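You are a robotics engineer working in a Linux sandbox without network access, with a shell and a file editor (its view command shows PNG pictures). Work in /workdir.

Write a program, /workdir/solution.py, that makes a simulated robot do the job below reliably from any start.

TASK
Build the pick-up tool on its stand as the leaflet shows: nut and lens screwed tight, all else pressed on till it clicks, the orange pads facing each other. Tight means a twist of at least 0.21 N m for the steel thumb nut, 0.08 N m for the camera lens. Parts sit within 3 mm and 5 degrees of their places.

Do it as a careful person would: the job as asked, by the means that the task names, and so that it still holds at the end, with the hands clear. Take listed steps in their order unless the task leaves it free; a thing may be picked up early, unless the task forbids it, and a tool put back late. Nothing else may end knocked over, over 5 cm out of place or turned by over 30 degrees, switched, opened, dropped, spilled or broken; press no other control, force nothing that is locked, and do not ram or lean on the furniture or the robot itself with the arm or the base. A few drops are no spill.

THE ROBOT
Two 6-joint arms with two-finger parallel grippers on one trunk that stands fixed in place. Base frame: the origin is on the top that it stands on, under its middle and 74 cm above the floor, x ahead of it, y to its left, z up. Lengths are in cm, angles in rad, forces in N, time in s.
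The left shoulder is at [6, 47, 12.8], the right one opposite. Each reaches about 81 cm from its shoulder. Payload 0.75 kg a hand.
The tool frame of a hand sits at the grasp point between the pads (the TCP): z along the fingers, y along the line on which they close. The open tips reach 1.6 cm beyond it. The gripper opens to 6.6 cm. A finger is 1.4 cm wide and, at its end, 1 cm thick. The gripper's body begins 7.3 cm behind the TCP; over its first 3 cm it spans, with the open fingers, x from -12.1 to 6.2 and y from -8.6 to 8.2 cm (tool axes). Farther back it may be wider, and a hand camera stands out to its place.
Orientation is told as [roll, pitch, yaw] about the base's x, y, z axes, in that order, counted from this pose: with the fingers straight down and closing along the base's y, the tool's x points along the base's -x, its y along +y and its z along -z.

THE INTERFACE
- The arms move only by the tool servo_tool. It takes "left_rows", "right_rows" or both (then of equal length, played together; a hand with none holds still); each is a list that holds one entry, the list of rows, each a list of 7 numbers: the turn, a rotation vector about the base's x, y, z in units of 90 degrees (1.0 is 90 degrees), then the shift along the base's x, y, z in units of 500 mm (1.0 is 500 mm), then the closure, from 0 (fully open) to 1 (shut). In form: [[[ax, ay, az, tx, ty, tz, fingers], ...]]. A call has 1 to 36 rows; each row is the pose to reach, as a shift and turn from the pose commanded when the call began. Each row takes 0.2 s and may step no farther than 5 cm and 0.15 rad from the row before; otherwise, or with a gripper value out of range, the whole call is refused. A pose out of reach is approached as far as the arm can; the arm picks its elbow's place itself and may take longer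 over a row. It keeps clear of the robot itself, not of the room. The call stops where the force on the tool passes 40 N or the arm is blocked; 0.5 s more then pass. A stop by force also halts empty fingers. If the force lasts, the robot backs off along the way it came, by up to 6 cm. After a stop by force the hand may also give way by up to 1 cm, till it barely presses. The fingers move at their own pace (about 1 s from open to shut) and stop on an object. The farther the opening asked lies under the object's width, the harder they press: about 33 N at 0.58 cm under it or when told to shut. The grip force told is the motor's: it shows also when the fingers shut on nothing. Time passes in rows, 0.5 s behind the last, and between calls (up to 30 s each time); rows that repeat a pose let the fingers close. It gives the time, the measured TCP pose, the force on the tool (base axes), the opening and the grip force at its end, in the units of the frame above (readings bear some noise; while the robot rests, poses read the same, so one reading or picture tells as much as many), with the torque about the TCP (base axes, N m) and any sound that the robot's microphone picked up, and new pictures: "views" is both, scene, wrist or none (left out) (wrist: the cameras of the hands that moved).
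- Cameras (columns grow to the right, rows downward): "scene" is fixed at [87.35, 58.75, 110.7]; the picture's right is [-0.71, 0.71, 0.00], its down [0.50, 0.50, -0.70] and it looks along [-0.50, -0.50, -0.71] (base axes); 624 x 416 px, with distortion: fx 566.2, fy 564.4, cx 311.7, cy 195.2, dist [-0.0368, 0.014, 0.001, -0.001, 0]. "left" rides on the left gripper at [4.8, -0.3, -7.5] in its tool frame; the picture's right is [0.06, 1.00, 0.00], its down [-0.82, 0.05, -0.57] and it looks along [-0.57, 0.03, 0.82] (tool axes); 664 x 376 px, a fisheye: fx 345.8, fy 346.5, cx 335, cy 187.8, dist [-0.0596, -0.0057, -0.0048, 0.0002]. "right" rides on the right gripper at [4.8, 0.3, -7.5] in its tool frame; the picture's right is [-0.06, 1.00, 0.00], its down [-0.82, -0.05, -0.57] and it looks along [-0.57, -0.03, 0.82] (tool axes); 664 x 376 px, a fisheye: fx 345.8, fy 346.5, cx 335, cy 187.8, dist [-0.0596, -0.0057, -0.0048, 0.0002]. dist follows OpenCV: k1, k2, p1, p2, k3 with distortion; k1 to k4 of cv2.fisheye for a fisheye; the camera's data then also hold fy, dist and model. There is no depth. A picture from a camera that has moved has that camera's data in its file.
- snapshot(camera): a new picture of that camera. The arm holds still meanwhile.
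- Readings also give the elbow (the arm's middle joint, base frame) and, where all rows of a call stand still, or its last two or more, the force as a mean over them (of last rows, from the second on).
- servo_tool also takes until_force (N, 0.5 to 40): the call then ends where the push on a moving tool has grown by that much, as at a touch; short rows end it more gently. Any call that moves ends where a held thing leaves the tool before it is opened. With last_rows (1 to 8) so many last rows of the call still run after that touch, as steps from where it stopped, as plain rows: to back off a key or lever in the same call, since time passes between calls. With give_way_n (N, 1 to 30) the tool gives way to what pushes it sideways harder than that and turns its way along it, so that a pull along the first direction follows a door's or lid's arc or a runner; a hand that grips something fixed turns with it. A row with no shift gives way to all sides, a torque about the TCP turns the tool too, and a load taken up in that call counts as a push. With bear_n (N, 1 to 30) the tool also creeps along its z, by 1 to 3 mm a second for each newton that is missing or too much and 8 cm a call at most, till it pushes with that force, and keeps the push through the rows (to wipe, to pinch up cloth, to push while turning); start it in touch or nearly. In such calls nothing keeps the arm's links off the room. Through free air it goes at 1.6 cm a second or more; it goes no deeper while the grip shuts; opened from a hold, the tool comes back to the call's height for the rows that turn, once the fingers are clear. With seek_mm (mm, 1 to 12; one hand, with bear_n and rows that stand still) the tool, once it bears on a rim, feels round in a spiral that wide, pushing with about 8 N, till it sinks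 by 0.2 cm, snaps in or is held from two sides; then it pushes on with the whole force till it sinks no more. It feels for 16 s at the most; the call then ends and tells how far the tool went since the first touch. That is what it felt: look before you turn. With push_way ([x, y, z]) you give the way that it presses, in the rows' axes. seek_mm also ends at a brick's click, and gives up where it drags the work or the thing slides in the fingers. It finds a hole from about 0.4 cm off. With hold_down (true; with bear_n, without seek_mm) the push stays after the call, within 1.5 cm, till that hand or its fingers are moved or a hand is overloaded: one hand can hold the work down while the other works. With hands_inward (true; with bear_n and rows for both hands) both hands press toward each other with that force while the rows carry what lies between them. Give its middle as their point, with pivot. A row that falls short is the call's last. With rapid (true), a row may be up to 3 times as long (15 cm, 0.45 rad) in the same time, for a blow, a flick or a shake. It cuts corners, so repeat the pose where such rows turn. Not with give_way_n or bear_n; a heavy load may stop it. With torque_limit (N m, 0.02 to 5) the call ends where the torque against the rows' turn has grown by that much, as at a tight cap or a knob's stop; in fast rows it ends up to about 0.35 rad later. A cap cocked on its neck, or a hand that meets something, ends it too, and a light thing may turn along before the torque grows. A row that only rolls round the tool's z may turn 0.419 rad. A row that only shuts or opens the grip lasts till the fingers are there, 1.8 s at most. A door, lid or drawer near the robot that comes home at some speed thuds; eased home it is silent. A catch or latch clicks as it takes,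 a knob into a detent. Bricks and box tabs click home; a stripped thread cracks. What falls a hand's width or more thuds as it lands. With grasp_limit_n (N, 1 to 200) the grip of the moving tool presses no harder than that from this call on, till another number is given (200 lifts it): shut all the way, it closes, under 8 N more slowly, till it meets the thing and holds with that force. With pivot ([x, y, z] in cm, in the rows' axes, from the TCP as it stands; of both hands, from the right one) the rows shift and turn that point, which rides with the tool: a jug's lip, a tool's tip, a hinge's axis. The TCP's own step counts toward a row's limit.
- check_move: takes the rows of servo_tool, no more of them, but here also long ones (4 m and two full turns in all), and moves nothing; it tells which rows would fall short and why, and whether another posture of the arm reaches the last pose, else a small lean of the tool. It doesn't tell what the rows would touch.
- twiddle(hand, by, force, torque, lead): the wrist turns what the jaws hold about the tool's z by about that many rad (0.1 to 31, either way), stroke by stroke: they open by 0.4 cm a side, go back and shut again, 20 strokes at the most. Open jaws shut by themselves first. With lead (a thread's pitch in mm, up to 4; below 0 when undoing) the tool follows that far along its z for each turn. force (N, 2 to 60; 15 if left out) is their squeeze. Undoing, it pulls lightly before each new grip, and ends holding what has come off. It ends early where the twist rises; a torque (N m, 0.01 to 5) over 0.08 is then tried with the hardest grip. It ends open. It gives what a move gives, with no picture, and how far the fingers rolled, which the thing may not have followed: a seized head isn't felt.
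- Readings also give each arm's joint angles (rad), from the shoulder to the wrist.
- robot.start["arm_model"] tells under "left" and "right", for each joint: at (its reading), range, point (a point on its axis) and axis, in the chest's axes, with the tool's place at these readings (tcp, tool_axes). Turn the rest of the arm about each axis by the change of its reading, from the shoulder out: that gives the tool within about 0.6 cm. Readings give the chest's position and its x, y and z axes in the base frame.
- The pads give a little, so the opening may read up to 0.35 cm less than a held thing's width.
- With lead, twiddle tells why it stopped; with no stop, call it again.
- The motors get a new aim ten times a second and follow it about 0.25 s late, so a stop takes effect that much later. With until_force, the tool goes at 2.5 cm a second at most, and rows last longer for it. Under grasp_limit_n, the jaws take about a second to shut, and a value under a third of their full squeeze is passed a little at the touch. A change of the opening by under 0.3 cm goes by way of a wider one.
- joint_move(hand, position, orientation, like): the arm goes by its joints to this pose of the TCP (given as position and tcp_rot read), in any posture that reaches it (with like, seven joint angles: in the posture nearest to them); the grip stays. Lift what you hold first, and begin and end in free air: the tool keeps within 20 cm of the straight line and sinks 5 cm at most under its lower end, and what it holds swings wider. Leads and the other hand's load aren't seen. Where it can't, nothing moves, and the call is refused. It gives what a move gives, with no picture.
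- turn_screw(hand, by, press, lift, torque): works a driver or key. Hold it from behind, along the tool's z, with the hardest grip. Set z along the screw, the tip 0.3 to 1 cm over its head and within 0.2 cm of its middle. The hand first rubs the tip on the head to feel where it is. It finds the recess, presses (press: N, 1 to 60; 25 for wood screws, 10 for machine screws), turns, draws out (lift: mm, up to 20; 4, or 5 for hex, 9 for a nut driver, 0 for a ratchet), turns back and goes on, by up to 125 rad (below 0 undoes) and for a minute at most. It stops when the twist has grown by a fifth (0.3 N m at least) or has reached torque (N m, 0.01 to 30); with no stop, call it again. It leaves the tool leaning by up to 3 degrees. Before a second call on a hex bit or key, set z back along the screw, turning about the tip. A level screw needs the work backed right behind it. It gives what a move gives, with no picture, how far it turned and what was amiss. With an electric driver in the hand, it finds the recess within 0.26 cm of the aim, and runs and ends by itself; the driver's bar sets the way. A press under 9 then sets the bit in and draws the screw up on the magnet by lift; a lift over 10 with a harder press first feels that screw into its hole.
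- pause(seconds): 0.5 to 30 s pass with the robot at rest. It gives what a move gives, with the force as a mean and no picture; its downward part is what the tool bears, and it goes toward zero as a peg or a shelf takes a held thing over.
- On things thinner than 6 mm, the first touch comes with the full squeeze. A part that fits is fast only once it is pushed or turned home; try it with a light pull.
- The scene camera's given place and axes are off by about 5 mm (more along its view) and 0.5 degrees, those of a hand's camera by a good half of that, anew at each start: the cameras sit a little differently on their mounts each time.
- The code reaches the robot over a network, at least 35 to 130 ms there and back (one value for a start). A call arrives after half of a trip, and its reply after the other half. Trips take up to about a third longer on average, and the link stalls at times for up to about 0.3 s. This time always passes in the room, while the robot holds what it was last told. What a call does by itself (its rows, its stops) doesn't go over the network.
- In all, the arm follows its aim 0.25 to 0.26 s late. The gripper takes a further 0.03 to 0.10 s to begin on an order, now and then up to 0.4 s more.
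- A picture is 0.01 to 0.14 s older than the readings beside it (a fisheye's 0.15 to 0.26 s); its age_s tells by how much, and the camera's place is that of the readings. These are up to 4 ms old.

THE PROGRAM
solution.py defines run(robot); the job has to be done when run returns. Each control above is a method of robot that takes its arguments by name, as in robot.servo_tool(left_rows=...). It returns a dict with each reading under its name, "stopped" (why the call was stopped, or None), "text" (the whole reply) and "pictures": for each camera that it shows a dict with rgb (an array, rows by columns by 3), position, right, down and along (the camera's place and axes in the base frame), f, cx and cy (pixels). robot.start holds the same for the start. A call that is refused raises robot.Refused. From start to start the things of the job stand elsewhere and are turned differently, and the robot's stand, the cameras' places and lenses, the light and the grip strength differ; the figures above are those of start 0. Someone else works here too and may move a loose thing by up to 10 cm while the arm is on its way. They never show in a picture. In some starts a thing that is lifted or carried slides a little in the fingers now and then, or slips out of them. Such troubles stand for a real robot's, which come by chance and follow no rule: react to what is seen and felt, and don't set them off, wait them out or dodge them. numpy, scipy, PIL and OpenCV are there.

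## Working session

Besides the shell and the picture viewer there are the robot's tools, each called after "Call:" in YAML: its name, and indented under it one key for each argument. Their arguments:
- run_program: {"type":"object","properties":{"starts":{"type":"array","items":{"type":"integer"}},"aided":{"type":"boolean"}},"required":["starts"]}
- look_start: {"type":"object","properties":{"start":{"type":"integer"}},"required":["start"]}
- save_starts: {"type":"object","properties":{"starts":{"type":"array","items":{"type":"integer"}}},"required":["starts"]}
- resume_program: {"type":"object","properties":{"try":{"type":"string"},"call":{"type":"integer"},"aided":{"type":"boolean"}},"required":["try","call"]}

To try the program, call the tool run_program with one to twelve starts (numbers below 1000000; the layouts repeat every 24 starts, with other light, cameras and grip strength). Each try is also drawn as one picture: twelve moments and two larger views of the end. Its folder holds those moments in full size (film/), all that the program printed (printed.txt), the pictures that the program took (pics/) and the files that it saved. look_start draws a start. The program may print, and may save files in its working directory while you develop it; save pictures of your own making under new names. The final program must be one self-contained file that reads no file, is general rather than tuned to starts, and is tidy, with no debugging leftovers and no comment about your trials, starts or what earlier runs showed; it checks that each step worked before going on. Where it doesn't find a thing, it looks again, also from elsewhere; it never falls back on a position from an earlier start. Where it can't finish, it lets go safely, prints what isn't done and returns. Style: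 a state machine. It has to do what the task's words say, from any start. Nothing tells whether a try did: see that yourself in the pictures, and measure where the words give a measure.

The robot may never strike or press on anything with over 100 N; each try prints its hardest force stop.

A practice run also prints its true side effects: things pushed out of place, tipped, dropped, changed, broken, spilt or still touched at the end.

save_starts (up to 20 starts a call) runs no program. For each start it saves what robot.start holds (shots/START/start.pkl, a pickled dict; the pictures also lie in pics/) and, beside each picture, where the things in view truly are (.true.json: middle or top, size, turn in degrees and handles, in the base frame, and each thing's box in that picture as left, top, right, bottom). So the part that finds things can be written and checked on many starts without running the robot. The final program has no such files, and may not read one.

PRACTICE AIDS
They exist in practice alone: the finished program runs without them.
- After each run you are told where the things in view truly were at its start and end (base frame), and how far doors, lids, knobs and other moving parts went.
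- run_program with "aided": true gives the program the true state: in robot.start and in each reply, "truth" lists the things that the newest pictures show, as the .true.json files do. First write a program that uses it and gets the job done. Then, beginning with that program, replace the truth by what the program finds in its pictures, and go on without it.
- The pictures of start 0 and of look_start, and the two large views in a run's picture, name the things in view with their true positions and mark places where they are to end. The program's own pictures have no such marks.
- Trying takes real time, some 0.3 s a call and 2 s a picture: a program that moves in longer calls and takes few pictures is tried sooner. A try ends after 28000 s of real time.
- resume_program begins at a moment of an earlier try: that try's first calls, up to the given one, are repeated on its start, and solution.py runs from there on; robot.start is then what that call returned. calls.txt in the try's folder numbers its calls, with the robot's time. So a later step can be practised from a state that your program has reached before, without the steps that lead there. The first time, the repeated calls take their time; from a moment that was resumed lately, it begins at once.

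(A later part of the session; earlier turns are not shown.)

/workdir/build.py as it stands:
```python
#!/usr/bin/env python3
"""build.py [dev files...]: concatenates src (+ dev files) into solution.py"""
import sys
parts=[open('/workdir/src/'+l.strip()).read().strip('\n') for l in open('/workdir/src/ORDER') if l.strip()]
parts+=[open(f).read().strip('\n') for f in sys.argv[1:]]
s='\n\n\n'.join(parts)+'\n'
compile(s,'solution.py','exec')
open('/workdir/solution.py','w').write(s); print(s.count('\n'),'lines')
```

```bash
cd /workdir; cat src/h_plan.py src/i_plan.py
```

```text
# ----------------------------------------------------------------------------------------
# Room for the hand, reach, routes and the choice of grips
# ----------------------------------------------------------------------------------------

JOINT_LOW = np.array([-2.95, -1.75, 0.25, -2.9, 0.2, -2.9])
JOINT_HIGH = np.array([2.95, 1.18, 2.86, 2.9, 2.14, 2.9])
ROUND = np.arange(24) * 15 * DEG
HALVES, QUARTERS = ROUND[::12], ROUND[::6]

# How a part is gripped (height of the fingertips on it, yaws of the hand); the turns that leave it looking the
# same; how far above its seat it first meets its counterpart, and below what height it is surely in; and the
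# opening with which the fingertips can press on its top.
Handling = namedtuple("Handling", "tips yaws turns entry inside pressing")
HANDLING = {
    "plate": Handling(1.05, ROUND, [0.0], 3.7, 0.6, None),
    "nut": Handling(0.6, ROUND, ROUND, 1.25, 0.95, None),
    "blue coupling": Handling(0.9, ROUND, ROUND, 0.9, 0.75, 0.1),
    "red coupling": Handling(0.9, ROUND, ROUND, 0.9, 0.75, 0.1),
    "vacuum block": Handling(1.0, QUARTERS, HALVES, 0.6, 0.3, None),
    "gripper body": Handling(1.8, QUARTERS, HALVES, 0.6, 0.3, None),
    "camera": Handling(2.2, QUARTERS, QUARTERS, 0.6, 0.3, None),
    "lens": Handling(0.85, ROUND, ROUND, 0.55, 0.48, None),
    "cup": Handling(0.5, ROUND, ROUND, 0.7, 0.55, 0.1),
    "finger": Handling(2.2, QUARTERS, [0.0], 0.8, 0.6, 0.1),
    "ring light": Handling(0.25, ROUND, ROUND, 1.5, 1.1, 4.0),
    "diffuser": Handling(0.25, ROUND, ROUND, 0.7, 0.55, 4.0),
}
HANDLES = {"plate": Shape(disc("alu", 3.8, 0, 2.4))}
LYING_GRIPS = {"finger": 3.55, "blue coupling": 1.8, "red coupling": 1.8, "cup": 1.4, "gripper body": 3.0, "camera": 3.2}

# How far above its seat a screwed part's thread starts, and its pitch; the squeeze and the twist for running
# it down; the squeeze and the twists to try for in tightening it.
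Thread = namedtuple("Thread", "start pitch squeeze snug hard tight")
THREADS = {"nut": Thread(0.6, 0.1, 18, 0.08, 200, (0.26, 0.24, 0.22)), "lens": Thread(0.3, 0.1, 7, 0.05, 14, (0.11, 0.1, 0.09))}


def downward(x, y, z, yaw, lean=0.0):
    """A tool pose with the camera looking along the yaw; a positive lean swings the fingers back toward it."""
    return pose((x, y, z), turn(Z * yaw) @ turn(Y * lean) @ DOWN)


def raised(p, height):
    return flat(0, 0, height) @ p


def above(tool, height):
    """The hand lifted, and drawn back if it leans so that its camera would lose sight of what is below."""
    return pose(height * (Z - tool[:3, 2] * (1, 1, 0) * (tool[2, 0] < 0))) @ tool


def top_of(shape, at):
    return at[2, 3] - shape.lowest(-at[:3, :3])


def span(shape, grip):
    """Where the two pads of a hand meet a shape, along the line on which they close."""
    pad = apply(grip, [(x, 0, z) for x in np.linspace(-0.6, 0.6, 5) for z in np.linspace(-0.6, TIP - 0.05, 12)])
    eyes = apply(grip, [(0, -200, 0), (0, 200, 0)])
    return [side * 200 * (1 - shape.cast(eye, pad - eye)[0].min()) for side, eye in zip((-1, 1), eyes)]


def grips(kind, at, lean):
    """The hand's poses, in a part's frame, that take it as it stands or lies; each with the width held."""
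    how, shape, axis = HANDLING[kind], SHAPES[kind], at[:3, 2]
    floor = at[2, 3] + shape.lowest(at[:3, :3])
    if abs(axis[2]) > 0.8:
        height = how.tips + 0.7 if axis[2] > 0 else max(shape.middle[2], shape.high[2] - 1.5)
        ways = [(yaw + yaw_of(at), height) for yaw in how.yaws]
    else:
        heights = [LYING_GRIPS.get(kind, how.tips + 0.7), 0.9 * shape.middle[2]]
        ways = product(QUARTERS + np.arctan2(axis[1], axis[0]), heights)
    for yaw, height in ways:
        tool = downward(*apply(at, (0, 0, height)), yaw, lean) @ flat(0, 0, 0.7 - TIP)
        tool = raised(tool, max(0, floor + 0.15 - apply(tool, jaw_points(2))[:, 2].min()))
        low, high = span(HANDLES.get(kind, shape), inverse(at) @ tool)
        if 0.5 < high - low < FULL_OPENING - 0.6:
            yield inverse(at) @ tool @ flat(0, (low + high) / 2), high - low


@cache
def jaw_points(opening):
    points = []
    for z in (TIP, 0.9, 0.0, -1.2, -2.4, -3.6, -4.8, -6.0):
        up = TIP - z
        thickness = np.clip(0.3 + 0.6 * up, 1.0, 3.4)
        xs = np.linspace(min(-0.7, -0.1 - 0.17 * up), 0.9 + (0.24 if z > -3.6 else 0.32) * up, 4)
        points += [(x, side * (opening / 2 + y), z) for x in xs for y in np.linspace(0, thickness, 4) for side in (-1, 1)]
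    return np.array(points)


BODY_POINTS = np.array([(x, y, z) for z, pitch in ((-7.3, 1.6), (-11.0, 3.3))
                        for xs, ys in (((-12.1, 6.2), (-3.0, 3.0)), ((-3.0, 3.3), (-8.6, 8.6)))
                        for x in spaced(*xs, pitch) for y in spaced(*ys, pitch)]
                       + [(x, y, z) for z in (-14, -17, -20) for x in (-3.5, 0, 3.5) for y in (-3.5, 0, 3.5)])


def forearm_points(arm, q):
    elbow, wrist = chain(arm.shoulder, q)[1][2:4]
    return np.linspace(wrist, elbow, 16)[:10] - Z * 3.5


class Obstacles:
    """The things that a hand must keep off, and the surroundings that it should."""

    def __init__(self, things, surroundings):
        self.solids = [(*thing.footprint(), thing) for thing in things]
        self.surroundings = surroundings

    def room(self, points, stretch=1, guarded=0.0):
        """The least distance between the points and the things; the robot's own parts may count as farther off."""
        least = 9.0
        middle = (points.min(0) + points.max(0))[:2] / 2
        radius = np.linalg.norm(points[:, :2] - middle, axis=1).max()
        lowest = points[:, 2].min()
        for shape, at, thing in self.solids:
            if np.hypot(*(at[:2, 3] - middle)) < radius + shape.radius + 4 and lowest < at[2, 3] + shape.high[2] + 4:
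                local = apply(inverse(at), points)
                distance = shape.distance(local, stretch)
                if thing.base:
                    distance = np.where(local[:, 2] < 0, np.maximum(distance, -local[:, 2]), distance)
                least = min(least, distance.min() + guarded * (thing.kind in ("pole", "arm base")))
        return least


def strain(arm, tool):
    """A cost for the joints' nearness to their ends; infinite beyond them."""
    q = arm.joints(tool)
    margin = np.minimum(q - JOINT_LOW, JOINT_HIGH - q)
    if margin.min() < 0:
        return np.inf
    margin[2] = min(q[2] - JOINT_LOW[2], 5 * (JOINT_HIGH[2] - q[2]))
    return np.maximum(0, 1 - margin / (0.3, 0.1, 0.8, 0.3, 0.15, 0.8)) ** 2 @ (1, 1, 4, 1, 1, 1)


def hand_cost(arm, tool, opening, obstacles):
    """A cost for a pose of the hand among the obstacles; infinite where it cannot be."""
    cost = strain(arm, tool)
    body, jaws = apply(tool, BODY_POINTS), apply(tool, jaw_points(round(opening, 1)))
    if cost == np.inf or body[:, 2].min() < 0.3 or jaws[:, 2].min() < -0.1:
        return np.inf
    jaw_room = obstacles.room(jaws, 3, 1.5)
    if jaw_room < 0.05:
        return np.inf
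    body_room = min(obstacles.room(body, 1, 1.5), obstacles.room(forearm_points(arm, arm.joints(tool)), 1, 1.5) - 1.5)
    if body_room < 1:
        return np.inf
    body_room = min(body_room, body[:, 2].min() + 1.5, obstacles.surroundings.room(body))
    return cost + 9 * max(0, 1 - jaw_room / 1.1) ** 2 + 8 * max(0, 1 - body_room / 4) ** 2


def within_reach(arm, tool):
    """The pose, drawn toward the shoulder if the arm would be stretched there."""
    wrist = tool[:3, 3] - tool[:3, 2] * HAND - arm.shoulder
    allowed = np.sqrt(max(58.8 ** 2 - wrist[2] ** 2, 1.0))
    return flat(*wrist[:2] * min(0, allowed / np.hypot(*wrist[:2]) - 1)) @ tool


def routes(arm, goal, obstacles):
    """Paths of joint readings that take the hand and what it holds over the things to a pose, the best first."""
    points = np.vstack([jaw_points(round(arm.opening, 1))[::5], BODY_POINTS])
    if arm.held:
        points = np.vstack([points, apply(arm.held.at, arm.held.shape.hull)])

    def clearance(q):
        placed = apply(arm.tool_at(q), points)
        return min(obstacles.room(placed), obstacles.surroundings.room(placed), placed[:, 2].min())

    ends = [arm.tool, goal]
    at_ends = [clearance(arm.joints(end)) for end in ends]

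    def want(q):
        """How much nearer to the things a pose is than it should be, so far from the route's ends."""
        away = [np.linalg.norm((arm.tool_at(q) - end)[:2, 3]) for end in ends]
        return min(2.5, *(np.array(at_ends) + 0.4 * np.array(away))) - clearance(q)

    narrow = []
    for detour in (None, (26, 20), (24, 36)):
        for height in (0, 10, 14, 18, 22, 27):
            stops = [raised(end, max(0, height - end[2, 3])) for end in ends]
            if detour:
                middle = arm.tool_at((arm.q + arm.joints(goal)) / 2)
                stops.insert(1, pose((detour[0], detour[1] * arm.sign, max(height, 10)), middle[:3, :3]))
            stops = [within_reach(arm, stop) for stop in stops]
            across = arm.paced(arm.joints(stops[0]), [arm.joints(stop) for stop in stops[1:]], 0.8)
            path = arm.line(stops[0], 3.0) + across + arm.line(goal, 3.0, stops[-1])
            wanting = max(want(q) for q in path)
            if wanting < 0.2:
                yield path
            elif wanting < 2 and min(map(clearance, path)) > min(0.5, *at_ends) - 0.1:
                narrow.append((wanting + 0.2 * len(narrow), path))
    yield from (path for _, path in sorted(narrow, key=lambda entry: entry[0]))
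# ----------------------------------------------------------------------------------------
# Choosing the hand and the grip for a part
# ----------------------------------------------------------------------------------------


class Seat(namedtuple("Seat", "base place")):
    """A pose on a thing, or on the bench if there is no base."""

    def at(self, height=0.0):
        return raised(self.base.at @ self.place if self.base else self.place, height)

    def turned(self, angle):
        return Seat(self.base, self.place @ flat(0, 0, 0, angle))


Plan = namedtuple("Plan", "cost arm part grip width seat")
LEANS = (0, -12, 12, -24, 24, -36)
STEEP_LEANS = (28, 32, -48, -52, -56, -60)
NARROW = ("vacuum block", "gripper body", "finger")


def priced(plans, price):
    """The plans that have a price, with it added to their cost; the cheapest first."""
    plans = (plan._replace(cost=plan.cost + price(plan)) for plan in plans)
    return sorted((plan for plan in plans if plan.cost < np.inf), key=lambda plan: plan.cost)


def key_of(arm, tool):
    return (arm, *np.round(tool[:3].ravel(), 2))


@cache
def over_bench(lean):
    """A leaning hand, as low as it may go."""
    tool = downward(0, 0, 0, 0, lean * DEG)
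    return raised(tool, -min(apply(tool, jaw_points(2))[:, 2].min() - 0.1, apply(tool, BODY_POINTS)[:, 2].min() - 0.7))


def puttings(kind, grip):
    """The best way each to put a held part down so that it will stand, lie, or stay upside down: cost and pose."""
    shape, best = SHAPES[kind], {}
    rests = [(tilt_of(poses[0]), 10 * DEG) for poses in resting_poses(kind)]
    rests[0] = (0.0, max(4 * DEG, shape.tipping - 17 * DEG))
    for lean in range(-88, 37, 4):
        at = over_bench(lean) @ inverse(grip)
        for tilt, margin in rests:
            if abs(tilt_of(at) - tilt) < margin:
                drop, turnings = at[2, 3] + shape.lowest(at[:3, :3]), round(tilt / (90 * DEG))
                cost = 20 * turnings + abs(tilt_of(at) - tilt) / (4 * DEG) + 4 * max(drop, 0)
                if drop < 1.2 * shape.radius - 0.3 and cost < best.get(turnings, [np.inf])[0]:
                    best[turnings] = cost, flat(*-apply(at, shape.middle)[:2], max(-drop, 0)) @ at
    return best.values()


class Planner:
    """Plans for one part, among the things as they stand now and any that are still to come."""

    def __init__(self, cell, part, to_come=()):
        self.cell, self.part, self.how = cell, part, HANDLING[part.kind]
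        self.obstacles = cell.obstacles(more=to_come)
        self.picking_costs, self.onward_costs, self.verdicts = {}, {}, {}

    def mounting(self, seat, detour):
        """The best way to put the part on a seat, or to move it first if that saves more than the cost of a detour."""
        leans = LEANS[:1] if self.part.kind in THREADS else LEANS
        placings = priced(self.holds(flat(0, 0), leans, seat), self.placing_cost)
        turned = [plan._replace(grip=flat(0, 0, 0, angle) @ plan.grip, seat=seat.turned(-angle))
                  for plan in placings for angle in self.how.turns if tilt_of(self.part.at) < 30 * DEG]
        direct = self.best_allowed(priced(turned, self.picking_cost))
        if not placings or direct and direct.cost < placings[0].cost + detour + 4:
            return direct
        move = self.best_allowed(priced(self.movings(placings), lambda plan: detour))
        return min(filter(None, (direct, move)), key=lambda plan: plan.cost, default=None)

    def gripping(self):
        """The best way to grip the part where it is."""
        holds = self.holds(self.part.at, LEANS + STEEP_LEANS, Seat(None, self.part.at))
        return self.best_allowed(priced(holds, self.picking_cost))

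    def holds(self, at, leans, seat=None):
        """The ways to hold the part if it stands so; leaning costs, and so does gripping a narrow part endwise."""
        kind = self.part.kind
        return [Plan(min((lean / 12) ** 2, abs(lean) / 6) + 3 * (kind in NARROW and at[2, 2] > 0.8 > abs(grip[1, 1])),
                     arm, self.part, grip, width, seat)
                for lean in leans for grip, width in grips(kind, at, lean * DEG) for arm in self.cell.arms]

    def picking_cost(self, plan):
        """The cost of taking the part so; dearer where a like try has failed."""
        tool = self.part.at @ plan.grip
        key = key_of(plan.arm, tool)
        if key not in self.picking_costs:
            failures = sum(arm is plan.arm and np.sum(was[:3, :3] * tool[:3, :3]) > 2.8 for arm, was in self.cell.failed)
            opening = min(plan.width + 1.2, FULL_OPENING)
            self.picking_costs[key] = hand_cost(plan.arm, tool, opening, self.obstacles) + 3 * failures
        return self.picking_costs[key]

    def placing_cost(self, plan):
        """The cost of holding the part on its seat; the camera should see the stand, and a thread needs room to turn."""
        arm, kind, tool = plan.arm, self.part.kind, plan.seat.at() @ plan.grip
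        cost = strain(arm, raised(tool, self.how.entry + 1))
        if cost == np.inf:
            return cost
        opening, obstacles = plan.width + 0.8, self.cell.obstacles(self.part, [Thing(kind, plan.seat.at())])
        cost += hand_cost(arm, tool, opening, obstacles)
        if plan.seat.base:
            points = [(x, y, STAND_TOP) for x in range(-9, 10, 3) for y in (-4, 0, 4)]
            pixels = arm.lens.project(apply(inverse(tool @ arm.mount) @ self.cell.all_of("stand")[0].at, points))
            cost += 1.5 * (1 - np.mean((pixels > (60, 0)).all(1) & (pixels < (600, 230)).all(1)))
        if plan.seat.base and kind in THREADS and cost < np.inf:
            cost += 3 * strain(arm, raised(tool, 2))
            cost += sum(hand_cost(arm, tool @ flat(0, 0, 0, roll), opening + 0.3, obstacles) for roll in (-0.9, 0.9)) / 4
        return cost

    def guard_cost(self, arm, tool):
        """A cost for a pose that the robot's guard against meeting itself barely allows; infinite if it does not."""
        key = key_of(arm, tool)
        if key not in self.verdicts and len(self.verdicts) < 90:
            allowed = self.cell.allowed
            self.verdicts[key] = np.inf if not allowed(arm, tool) else 0 if allowed(arm, tool, 0.7) else 4
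        return self.verdicts.get(key, np.inf)

    def best_allowed(self, plans):
        best = None
        for plan in plans:
            if best and plan.cost >= best.cost:
                break
            cost = plan.cost
            for at in (self.part.at, plan.seat.at()):
                cost += self.guard_cost(plan.arm, at @ plan.grip) if cost < np.inf else 0
            if cost < (best.cost if best else np.inf):
                best = plan._replace(cost=cost)
        return best

    def free_spots(self):
        """Spots all over the bench where the part can be put, each with a cost for its nearness to other things."""
        obstacles, spots = self.cell.obstacles(self.part), []
        grid = [np.array([[x, y, 0.2]]) for x in range(14, 37, 2) for y in range(-30, 31, 2)]
        rooms = [min(obstacles.room(spot, 0.1), obstacles.surroundings.room(spot) - 4) - self.part.shape.radius for spot in grid]
        costs = [max(0, 6 - room) + np.hypot(spot[0, 0] - 24, spot[0, 1] / 2) / 10 for room, spot in zip(rooms, grid)]
        for k in np.argsort(costs):
            if rooms[k] > 1 and len(spots) < 14 and all(np.linalg.norm(grid[k][0, :2] - spot) > 5 for _, spot in spots):
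                spots.append((costs[k], grid[k][0, :2]))
        return spots

    def onward_cost(self, spot, at, stands, placings):
        """How hard it would be to go on from where the part is put down: to mount it, or else to stand it up."""
        yaw = yaw_of(at) if stands else np.arctan2(at[1, 2], at[0, 2])
        key = (*spot, round(yaw / (15 * DEG)), stands)
        if key not in self.onward_costs:
            if stands:
                period = 2 * np.pi / len(self.how.turns)
                yaws = [yaw + period * round(wrap(yaw_of(plan.seat.at()) - yaw) / period) for plan in placings]
                costs = [plan.cost + strain(plan.arm, flat(*spot, 0, yaw) @ plan.grip) for plan, yaw in zip(placings, yaws)]
            else:
                costs = [hand_cost(arm, downward(*spot, 2, yaw, 28 * DEG), 3, self.obstacles) for arm in self.cell.arms]
            self.onward_costs[key] = min(min(costs, default=0), 40)
        return self.onward_costs[key]

    def movings(self, placings):
        """The ways to put the part on a free spot, more upright than it is if that can be, and handy for what follows."""
        placings = [plan for arm in self.cell.arms for plan in [plan for plan in placings if plan.arm is arm][:6]]
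        picks = priced(self.holds(self.part.at, LEANS + STEEP_LEANS), self.picking_cost)
        ways = sorted(((plan.cost + cost, at, plan) for plan in picks for cost, at in puttings(self.part.kind, plan.grip)),
                      key=lambda way: way[0])
        spots, plans, taken = self.free_spots(), [], []
        for cost, at, plan in ways:
            if taken.count(plan.arm) < 6 and len(self.verdicts) < 70 and self.guard_cost(plan.arm, self.part.at @ plan.grip) < np.inf:
                taken.append(plan.arm)
                for crowding, spot in spots:
                    for place in (flat(*spot, 0, yaw) @ at for yaw in ROUND[::2]):
                        if strain(plan.arm, place @ plan.grip) < 5:
                            onward = self.onward_cost(spot, place, cost - plan.cost < 20, placings)
                            plans.append(plan._replace(cost=cost + crowding + onward, seat=Seat(None, place)))
        likely = sorted(plans, key=lambda plan: plan.cost + 2 * strain(plan.arm, plan.seat.place @ plan.grip))
        return priced(likely[:250], self.placing_cost)
```

```bash
cd /workdir; cat src/i_world.py src/g_measure.py; cat dev/dbg.py dev/wrap.py dev/quiet.py
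```

```text
# ----------------------------------------------------------------------------------------
# What stands where
# ----------------------------------------------------------------------------------------

STOCK = {kind: 1 for kind in [*HANDLING, "stand", "rest"]} | {"cup": 2, "finger": 2}


class Shot(namedtuple("Shot", "arm q view")):
    """A view, and the joint readings at which it was taken."""

    def camera(self):
        return self.arm.tool_at(self.q) @ self.arm.mount


class Surroundings:
    """Where the bench should show and does not, something is taken to rise from it like a leaning board."""

    CELLS = np.dstack(np.meshgrid(np.arange(-40.0, 90), np.arange(-80.0, 80), 0.0))
    SLOPE, TOP = 1.8, 28.0

    def __init__(self, shots=(), things=()):
        seen, bench = np.zeros((2, *self.CELLS.shape[:2]), bool)
        for shot in shots:
            view = shot.view
            pixels = view.lens.project(apply(inverse(shot.camera()), self.CELLS))
            plain = np.linalg.norm(tint(cv2.GaussianBlur(view.image, (0, 0), 1.5)) * (0.35, 1, 1), axis=2) < 0.13
            plain = sample(plain * view.clear, pixels, cv2.INTER_NEAREST)
            bench |= cv2.morphologyEx(plain, cv2.MORPH_OPEN, np.ones((3, 3))) > 0
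            seen |= cv2.erode(sample(view.clear, pixels, cv2.INTER_NEAREST), np.ones((5, 5))) > 0
        for shape, at in (thing.footprint() for thing in things):
            bench |= shape.distance(apply(inverse(at), self.CELLS.reshape(-1, 3))).reshape(bench.shape) < 1.2
        nearest = tuple(distance_transform_edt(~(seen | bench), return_distances=False, return_indices=True))
        risen = cv2.morphologyEx((seen & ~bench)[nearest].astype(np.uint8), cv2.MORPH_OPEN, np.ones((7, 7)))
        outside, inside = (np.minimum(cv2.distanceTransform(part, cv2.DIST_L2, 5), 99) for part in (1 - risen, risen))
        self.inland = outside - inside

    def inland_at(self, points):
        return sample(self.inland, points[..., :2] - self.CELLS[0, 0, :2])

    def room(self, points):
        return np.maximum(self.inland_at(points) + points[:, 2] / self.SLOPE, points[:, 2] - self.TOP).min()


class World:
    def __init__(self, robot):
        self.robot, self.belief = robot, Belief()
        self.arms = [Arm(robot, side, self.belief) for side in ("left", "right")]
        self.fixtures = [Thing("pole", flat(0, 0))] + [Thing("arm base", flat(*arm.shoulder[:2])) for arm in self.arms]
        self.things, self.surroundings = [], Surroundings()

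    def all_of(self, kind):
        return [thing for thing in self.things if thing.kind == kind]

    def missing(self):
        return [kind for kind, count in STOCK.items() if len(self.all_of(kind)) < count]

    def add(self, kind, at, doubt):
        thing = Thing(kind, at)
        self.things.append(thing)
        self.belief.reset(thing, doubt)
        return thing

    def drop(self, thing):
        self.things.remove(thing)
        self.belief.forget(thing)

    def discover(self, arm, view):
        """Notes each upright thing that a view shows, as one seen before or as a new one."""
        scan = Scan(view, arm.tool @ arm.mount, self.surroundings)
        sightings = distinct(scan.guesses(STOCK, SURE, calibrated=False), SURE)
        for merit, kind, at in sorted(sightings, key=lambda s: (not self.all_of(s[1]), STOCK[s[1]], -s[0])):
            seen_at = inverse(scan.camera) @ at
            fits = [(*self.compare(arm, thing, seen_at), thing) for thing in self.all_of(kind)]
            surprise, start, thing = min(fits, key=lambda entry: entry[0], default=(np.inf, seen_at, None))
            if surprise > 20:
                at, start = arm.tool @ arm.mount @ seen_at, seen_at
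                eye = (arm.tool @ arm.mount)[:3, 3]
                foot = eye + (at[:3, 3] - eye) * eye[2] / (eye[2] - at[2, 3])
                thing = self.add(kind, flat(*foot[:2], 0, yaw_of(at)), spread([0.1, 0.1, 20], [4, 4, 0.02 + 0.4 * (kind == "finger")]))
            guess, jacobians = arm.sight(thing)
            fit = Fit(view, thing.shape, guess, self.belief.doubt(jacobians) + model_doubt(thing.shape, guess), on_table=True, start=start)
            thing.evidence += merit - 1.05
            if fit.support > GOOD_FIT - 0.1:
                take_in(arm, thing, fit)

    def compare(self, arm, thing, seen_at):
        """How surprising it would be that a sighting is of this thing, and the sighting turned as the thing is."""
        guess, jacobians = arm.sight(thing)
        angle = yaw_of(inverse(seen_at) @ guess)
        seen_at = seen_at @ flat(0, 0, 0, angle - wrap(angle, 2 * np.pi / symmetry(thing.kind)))
        miss = twist_between(guess, seen_at)
        ray = inverse(guess)[:3, 3]
        doubt = self.belief.doubt(jacobians) + spread(12, 0.15) + block_diag(np.zeros((3, 3)), np.outer(ray, ray) * 0.03 ** 2)
        return miss @ np.linalg.solve(doubt, miss), seen_at

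    def prune(self):
        """Keeps the things that were seen well, and of each kind no more than there are."""
        kept = []
        for thing in sorted(self.things, key=lambda thing: -thing.evidence):
            if (thing.evidence < 0.25 or sum(other.kind == thing.kind for other in kept) >= STOCK[thing.kind]
                    or any(overlap(thing.shape, thing.at, other.shape, other.at) for other in kept + self.fixtures)):
                self.drop(thing)
            else:
                kept.append(thing)

    def scan(self, shot, but=None):
        """A scan of a picture in which the known things are accounted for."""
        arm, q, view = shot
        scan = Scan(view, shot.camera(), self.surroundings)
        for thing in self.things + self.fixtures:
            if thing is not but and thing.holder in (None, arm):
                scan.explain(thing.shape, arm.tool_at(q) @ thing.at if thing.holder else thing.at)
        return scan

    def obstacles(self, but=None, more=()):
        standing = [thing for thing in self.things if thing.holder is None and thing is not but]
        return Obstacles([*self.fixtures, *standing, *more], self.surroundings)

    def vacant(self, kind, at):
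        """Whether a thing of this kind is missing, and no other stands in this place."""
        return kind in self.missing() and not any(overlap(SHAPES[kind], at, other.shape, other.at)
                                                  for other in self.things + self.fixtures if other.holder is None)

    def observe(self, arm, loose=()):
        """Takes a picture and refines the belief on the things near by."""
        view = arm.look()
        for thing in self.things:
            thing.support = 0.0
        seen = [(thing, arm.sight(thing)[0]) for thing in self.things if thing.holder in (None, arm)]
        seen = [(thing, np.linalg.norm(at[:3, 3])) for thing, at in seen
                if in_view(view, thing.shape, at) > (0.05 if thing.holder or thing.kind == "plate" else 0.3)]
        for thing, distance in sorted(seen, key=lambda s: (s[0].holder is None, -s[0].shape.radius)):
            if distance < 36:
                near = [other for other, _ in seen if other.holder or not thing.holder and gap(other, thing) < 6]
                thing.support = track(arm, view, thing, near, looseness(thing) if thing.holder or thing in loose else None)
        return Shot(arm, arm.q, view)

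    def merit(self, shot, thing):
        """How well a picture bears out that a thing stands where it is believed to."""
        return self.scan(shot, thing).weigh(thing.shape, thing.at, resting_doubt(thing.at, 0.5, 1, 0.08, 0.08))[0]
# ----------------------------------------------------------------------------------------
# Measuring with a hand's camera
# ----------------------------------------------------------------------------------------


def model_doubt(shape, seen_at):
    """What a fit may be off by however many edge points agree."""
    middle = pose((shape.low + shape.high) / 2)
    ray = inverse(seen_at @ middle)[:3, 3]
    distance, ray = np.linalg.norm(ray), unit(ray)
    pixel = distance / 346
    share = (0.3 * pixel + 0.008) / (shape.high - shape.low).max()
    shifts = np.eye(3) * (0.25 * pixel + 0.005) ** 2 + np.outer(ray, ray) * (distance * share) ** 2
    return adjoint(middle) @ block_diag(np.eye(3) * (1.5 * share) ** 2, shifts) @ adjoint(middle).T


def in_view(view, shape, seen_at):
    """The share of a shape's bounding box that the picture shows."""
    grid = np.stack(np.meshgrid(*np.linspace(shape.low, shape.high, 4).T), -1).reshape(-1, 3)
    return sample(view.clear, view.lens.project(apply(seen_at, grid)), cv2.INTER_NEAREST).mean()


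def try_fit(arm, view, thing, others=(), extra_doubt=0, change=None):
    guess, jacobians = arm.sight(thing)
    doubt = arm.belief.doubt(jacobians) + model_doubt(thing.shape, guess) + extra_doubt
    by_twist = pixel_jacobian(arm.lens, guess, np.array([(thing.shape.low + thing.shape.high) / 2]))[0]
    reach = 3 * np.sqrt(np.linalg.eigvalsh(by_twist @ doubt @ by_twist.T)[-1])
    hiders = [(other.shape, arm.sight(other)[0]) for other in others if other is not thing]
    return Fit(view, thing.shape, guess, doubt, min(reach, 45) * (reach > 4), hiders,
               thing.holder is None and thing.base is None, None if change is None else inverse(arm.mount) @ change @ thing.at)


def take_in(arm, thing, fit):
    guess, jacobians = arm.sight(thing)
    soften = np.linalg.inv(np.eye(6) + fit.information @ model_doubt(thing.shape, guess))
    pull = fit.information @ twist_between(guess, fit.seen_at) + fit.pull
    arm.belief.learn(jacobians, soften @ fit.information, soften @ pull)


FINGER_EDGES = np.array([[(0.91, 0, 1.5), (-0.09, 0, 1.5)], [(-0.09, 0, 1.5), (-0.86, 0, -3.0)],
                         [(1.75, 1.08, -2.0), (0.91, 0.06, 1.5)]])


def sight_fingers(arm, view):
    """Finds how the camera sits on the hand from the outline of the open fingers; true if it matched."""
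    ends = np.vstack([FINGER_EDGES + (0, arm.opening / 2, 0), (FINGER_EDGES + (0, arm.opening / 2, 0))[:, ::-1] * (1, -1, 1)])
    share = np.linspace(0.12, 0.88, 14)[:, None, None]
    points = (ends[:, 0] + share * (ends[:, 1] - ends[:, 0])).reshape(-1, 3)
    along = np.tile(ends[:, 1] - ends[:, 0], (len(share), 1))
    dark = cv2.GaussianBlur(np.minimum(view.image.mean(2), 105), (0, 0), 0.6)
    seen_at = guess = inverse(arm.mount)
    jacobians = {arm: np.hstack([np.zeros((6, 12)), -adjoint(arm.mount)])}
    prior = np.linalg.inv(4 * arm.belief.doubt(jacobians))
    for reach in (24, 16, 10, 6, 4, 2, 2):
        pixels = arm.lens.project(apply(seen_at, points))
        normals = unit(arm.lens.project(apply(seen_at, points + 0.01 * along)) - pixels)[:, ::-1] * (1, -1)
        offsets = np.arange(-reach, reach + 0.1, 0.25)
        at = pixels[:, None] + normals[:, None] * offsets[:, None]
        step = sample(dark, at - 0.7 * normals[:, None]) - sample(dark, at + 0.7 * normals[:, None])
        miss, sharp = offsets[step.argmax(1)], step.max(1) > 7
        jacobian = np.einsum("nk,nkj->nj", normals, pixel_jacobian(arm.lens, seen_at, points))
        scaled = jacobian.T * sharp / (1 + (miss / (0.4 * reach)) ** 2)
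        information = scaled @ jacobian
        seen_at = moved(seen_at, np.linalg.solve(information + prior, scaled @ miss + prior @ twist_between(seen_at, guess)))
    if np.mean(sharp & (np.abs(miss) < 0.8)) < 0.8:
        return False
    information = np.linalg.solve(np.eye(6) + information @ spread(0.6, 0.04), information)
    arm.belief.learn(jacobians, information, information @ twist_between(guess, seen_at))
    return True


GOOD_FIT, HELD_FIT = 0.45, 0.33


def resting_doubt(at, tilt, yaw, shift, height):
    """The covariance of a thing's pose from its standard deviations about and along the base's axes."""
    carry = adjoint(pose((0, 0, 0), at[:3, :3].T))
    return carry @ spread([tilt, tilt, yaw], [shift, shift, height]) @ carry.T


def looseness(thing):
    """How far a thing may have slid in the jaws, or been nudged where it stands."""
    if thing.holder is None:
        return resting_doubt(thing.at, *((4, 2, 0.15, 0.25) if thing.base else (0.3, 4, 0.3, 0.03)))
    carry = adjoint(inverse(thing.at))
    return carry @ spread([1, 7, 2], [0.35, 0.04, 0.35]) @ carry.T


def track(arm, view, thing, others, loose=None):
    """Refines the belief on a thing that should be in view; gives the share of its edges that were found."""
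    fit, good = try_fit(arm, view, thing, others), HELD_FIT if thing.holder else GOOD_FIT
    if loose is not None:
        wide = try_fit(arm, view, thing, others, loose)
        if thing.holder and max(fit.support, wide.support) < good + 0.05:
            loose = 6 * loose
            changes = [pose(Z * slide, turn((0, pitch * DEG, spin * DEG))) for slide in (-0.6, 0, 0.6, 1.2) for pitch in (0, -12, 12)
                       for spin in ((0, -10, 10) if thing.kind == "plate" else [0])]
            wide = max((try_fit(arm, view, thing, others, loose, change) for change in changes), key=lambda fit: fit.support)
        if wide.support > max(fit.support + 0.04, good + 0.05):
            arm.belief.evolve(thing, np.ones(6), loose)
            fit = wide
    if fit.support > good and fit.count > 8:
        take_in(arm, thing, fit)
    return fit.support
import os,glob,functools
cv2.setNumThreads(1)
R=None; _print=print
def log(*a): _print(f'[{R.n} {R.last["t"]:.0f}s]',*a,flush=True)
def hy(T): return f"{yaw_of(T@pose((0,0,0),DOWN))/DEG:.0f}/{np.degrees(np.arcsin(np.clip(T[2,0],-1,1))):.0f}"
def desc(p): return f"{p.part.kind} {p.part.at[:2,3].round()} {p.arm.side[0]} c{p.cost:.1f} w{p.width:.2f} {hy(p.part.at@p.grip)}>{hy(p.seat.at()@p.grip)}"+('' if p.seat.base else f' MOVE to {p.seat.place[:3,3]} up{p.seat.place[2,2]:.1f}')
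def rel(seat,at):
    d=inverse(seat.at())@at; return np.r_[d[:3,3]*10,np.degrees([np.arctan2(d[0,2],d[2,2]),np.arctan2(d[1,2],d[2,2]),yaw_of(d)])].round(1)
def hook(cls,name):
    def deco(after):
        f=getattr(cls,name)
        @functools.wraps(f)
        def g(s,*a,**k):
            r=f(s,*a,**k); after(r,s,*a,**k); return r
        setattr(cls,name,g)
    return deco
_obs=World.observe
def observe(s,a,loose=()):
    was=a.held.at if a.held else None
    r=_obs(s,a,loose)
    log(' see',' '.join(f'{t.kind[:4]}:{t.support*100:.0f}' for t in s.things if t.support), f'SLID {(a.held.at-was)[:3,3]*10} {twist_between(was,a.held.at)[:3]/DEG}' if a.held and np.linalg.norm((a.held.at-was)[:3,3])>.15 else '')
    return r
World.observe=observe
@hook(World,'merit')
def _(r,s,shot,t): log(' merit',t.kind,round(r,2))
@hook(World,'prune')
def _(r,s): log('SURVEY missing',s.missing())
def gs(r): return ' '.join(f"{k[:4]}{m:.2f}({at[0,3]:.0f},{at[1,3]:.0f},{at[2,3]:.1f},t{tilt_of(at)/DEG:.0f})" for m,k,at in sorted(r,key=lambda g:-g[0])[:6])
_distinct=distinct
def distinct(g,least):
    r=_distinct(g,least)
    if least!=SURE and g: log(' hints' if least==0 else f' inspected>{least:.2f}',gs(r if least==0 else list({(x[1],round(tilt_of(x[2]))):x for x in sorted(g,key=lambda x:x[0])}.values())))
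    return r
TR=[]
_miss=Arm.miss
def trace(name):
    f=getattr(Arm,name)
    def g(s,*a,**k):
        goal=a[0]; tr=[]; ramp=s.ramp
        def ramp2(*aa,**kk):
            r=ramp(*aa,**kk); tr.append(-_miss(s,goal)*10); return r
        tr.append(-_miss(s,goal)*10); s.ramp=ramp2; sn=s.snaps
        try: r=f(s,*a,**k)
        finally: del s.ramp
        s.last_sink=tr[-1]
        if name=='press' or s.held or not r or len(a)>1:
            log(f' {name}',r if name=='sink' else a[1],'SNAP' if s.snaps>sn else '',' '.join('%.1f/%.0f'%(t[2],np.hypot(*t[:2])*10) for t in tr),'xy',tr[-1][:2].round(1))
        return r
    setattr(Arm,name,g)
for _n in ('sink','press'): trace(_n)
@hook(Cell,'insert')
def _(r,s,a,seat): log(' inserted',r,rel(seat,a.tool@a.held.at),'grip',a.reply[a.side+'_grasp_force'])
@hook(Cell,'stroke')
def _(r,s,a,angle,rows,sq,tw): log(f' stroke {r[0]:.2f}/{angle:.2f} {r[1]} sq{sq} tw{tw} at',a.last_sink.round(1))
@hook(Cell,'stroke_range')
def _(r,s,a,part): log(' range',np.round(r,2),'at',round(a.q[5],2))
@hook(Arm,'reset_aim')
def _(r,s): log(' reset_aim')
@hook(Job,'check')
def _(r,s):
    p=s.plan; tr=[t for t in truth_list(R.truth or []) if KIND[t['name']]==p.part.kind]
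    t=min(tr,key=lambda t:np.hypot(*(p.part.at[:2,3]-t['centre'][:2])),default=None)
    log('CHECK',p.part.kind,r.name,f'sup{p.part.support:.2f}',rel(p.seat,p.part.at),'' if t is None else f"true {t['centre'][:2]} z{t['foot_top_z'][0]} yaw{t['yaw']} tilt{t['tilt']}")
_reseat=Cell.reseat
def reseat(s,p):
    log('RESEAT',desc(p).split(' MOVE')[0]); r=_reseat(s,p); log(' reseated',r); return r
Cell.reseat=reseat
_choose=Job.choose
def choose(s):
    register(); r=s.cell.robot
    for o in s.cell.arms+[s.cell]: o.robot=None
    pickle.dump(s,open(f'state{R.nread}.pkl','wb'))
    for o in s.cell.arms+[s.cell]: o.robot=r
    n=R.nread; t0=time.time(); st=_choose(s); log(f'== state{n} real {time.time()-R.t0:.0f}s',desc(s.plan) if st is State.PICK else st.name,f'({time.time()-t0:.0f}s)'); return st
Job.choose=choose
def run(robot):
    global R
    R=Logged(robot); R.nread=0; rec=R._rec
    def _rec(name,kw,r):
        rec(name,kw,r)
        if 'left_position' in r:
            R.nread=R.n; R.last=r
            if r.get('heard') or r['stopped'] or 'out of reach' in r['text']: log('  !',r.get('heard') or '',(r['stopped'] or notes(r)[:160]*(not r.get('heard'))).replace('; the commanded pose is now the measured one',''))
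    R._rec=_rec
    if robot.start['t']>0:
        run_,n=open('/workdir/dev/resume.txt').read().split(); job=load_state(run_,int(n)); c=job.cell; R.n=R.nread=int(n)
        for o in c.arms+[c]: o.robot=R
        for t in c.things+c.fixtures: t.shape=SHAPES[t.kind]
        for a in c.arms: a.take(robot.start)
        for a in c.arms:
            if np.abs(a.aim-a.q).max()>.045: a.sag=np.array([0,-.02,.005,0,-.015,0]); a.lead=np.zeros(6); a.reset_aim(); a.hold(2); a.free=True
        job.run(State.CHOOSE)
    else: Job(R).run()
    log('END real',round(time.time()-R.t0))
def print(*a):
    log(*a)
import pickle, time, sys, traceback
np.set_printoptions(precision=2,suppress=True,linewidth=170)
class Logged:
    def __init__(s,robot,n=0):
        s.Refused=robot.Refused; s._r=robot; s.start=robot.start; s.n=n; s.f=open('calls.pkl','wb'); s.truth={}; s.last=robot.start; s._rec('start',{},robot.start); s.t0=time.time()
    def _rec(s,name,kw,r):
        import os; os.makedirs('snaps',exist_ok=True); q=dict(r); q['pictures']={}
        for h,p in (r.get('pictures') or {}).items():
            cv2.imwrite(f'snaps/{s.n}_{h}.png',np.ascontiguousarray(p['rgb'][...,::-1]),[cv2.IMWRITE_PNG_COMPRESSION,1]); q['pictures'][h]={**p,'rgb':f'snaps/{s.n}_{h}.png'}
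        pickle.dump((s.n,name,kw,q),s.f); s.f.flush()
        if r.get('truth') and r.get('pictures'): s.truth=r['truth']
    def __getattr__(s,name):
        def call(**kw):
            s.n+=1
            r=getattr(s._r,name)(**kw); s._rec(name,kw,r)
            if 'left_position' in r: s.last=r
            return r
        return call
def notes(r): return ' | '.join(l for l in r['text'].split('\n') if not l.startswith(('t:','left_','right_','chest','left joints allow','right joints allow')))
KIND={'adapter plate':'plate','steel thumb nut':'nut','red air coupling':'red coupling','blue air coupling':'blue coupling','black camera':'camera','camera lens':'lens','ring light':'ring light','white diffuser':'diffuser','gripper body':'gripper body','vacuum block':'vacuum block','gripper finger':'finger','suction cup':'cup','finger rest':'rest'}
def true_pose(t):
    return flat(t['centre'][0],t['centre'][1],t['foot_top_z'][0],t['yaw']*DEG)@flat(-0.15*(t['name']=='gripper finger'),0)
def truth_list(tr):
    if isinstance(tr,dict): tr=tr.get('things') or [t for v in tr.values() if isinstance(v,list) for t in v]
    return [t for t in tr if t['name'] in KIND]
def register():
    import types
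    m=types.ModuleType('<run_path>'); m.__dict__.update(globals()); sys.modules['<run_path>']=m
def load_state(run,n):
    import glob
    register(); return pickle.load(open(glob.glob(f'/workdir/runs/{run}*/state{n}.pkl')[0],'rb'))
_out=open('log.txt','w')
def log(*a):
    s=' '.join(map(str,(f'[{R.n} {R.last["t"]:.0f}s]',*a))); _out.write(s+'\n'); _out.flush()
    if str(a[0]).startswith(('Trouble','Not','No ','The ','END')): _print(s)
```

```bash
cd /workdir; cp -r src src_bak10; python3 build.py dev/wrap.py dev/dbg.py dev/quiet.py; wc solution.py; df -h /workdir | tail -1; free -m
```

```text
2406 lines
  2406  14301 121620 solution.py
/dev/vda        252G  6.9G   75G   9% /
               total        used        free      shared  buff/cache   available
Mem:            3991         346        3368          13         500        3644
Swap:              0           0           0
```

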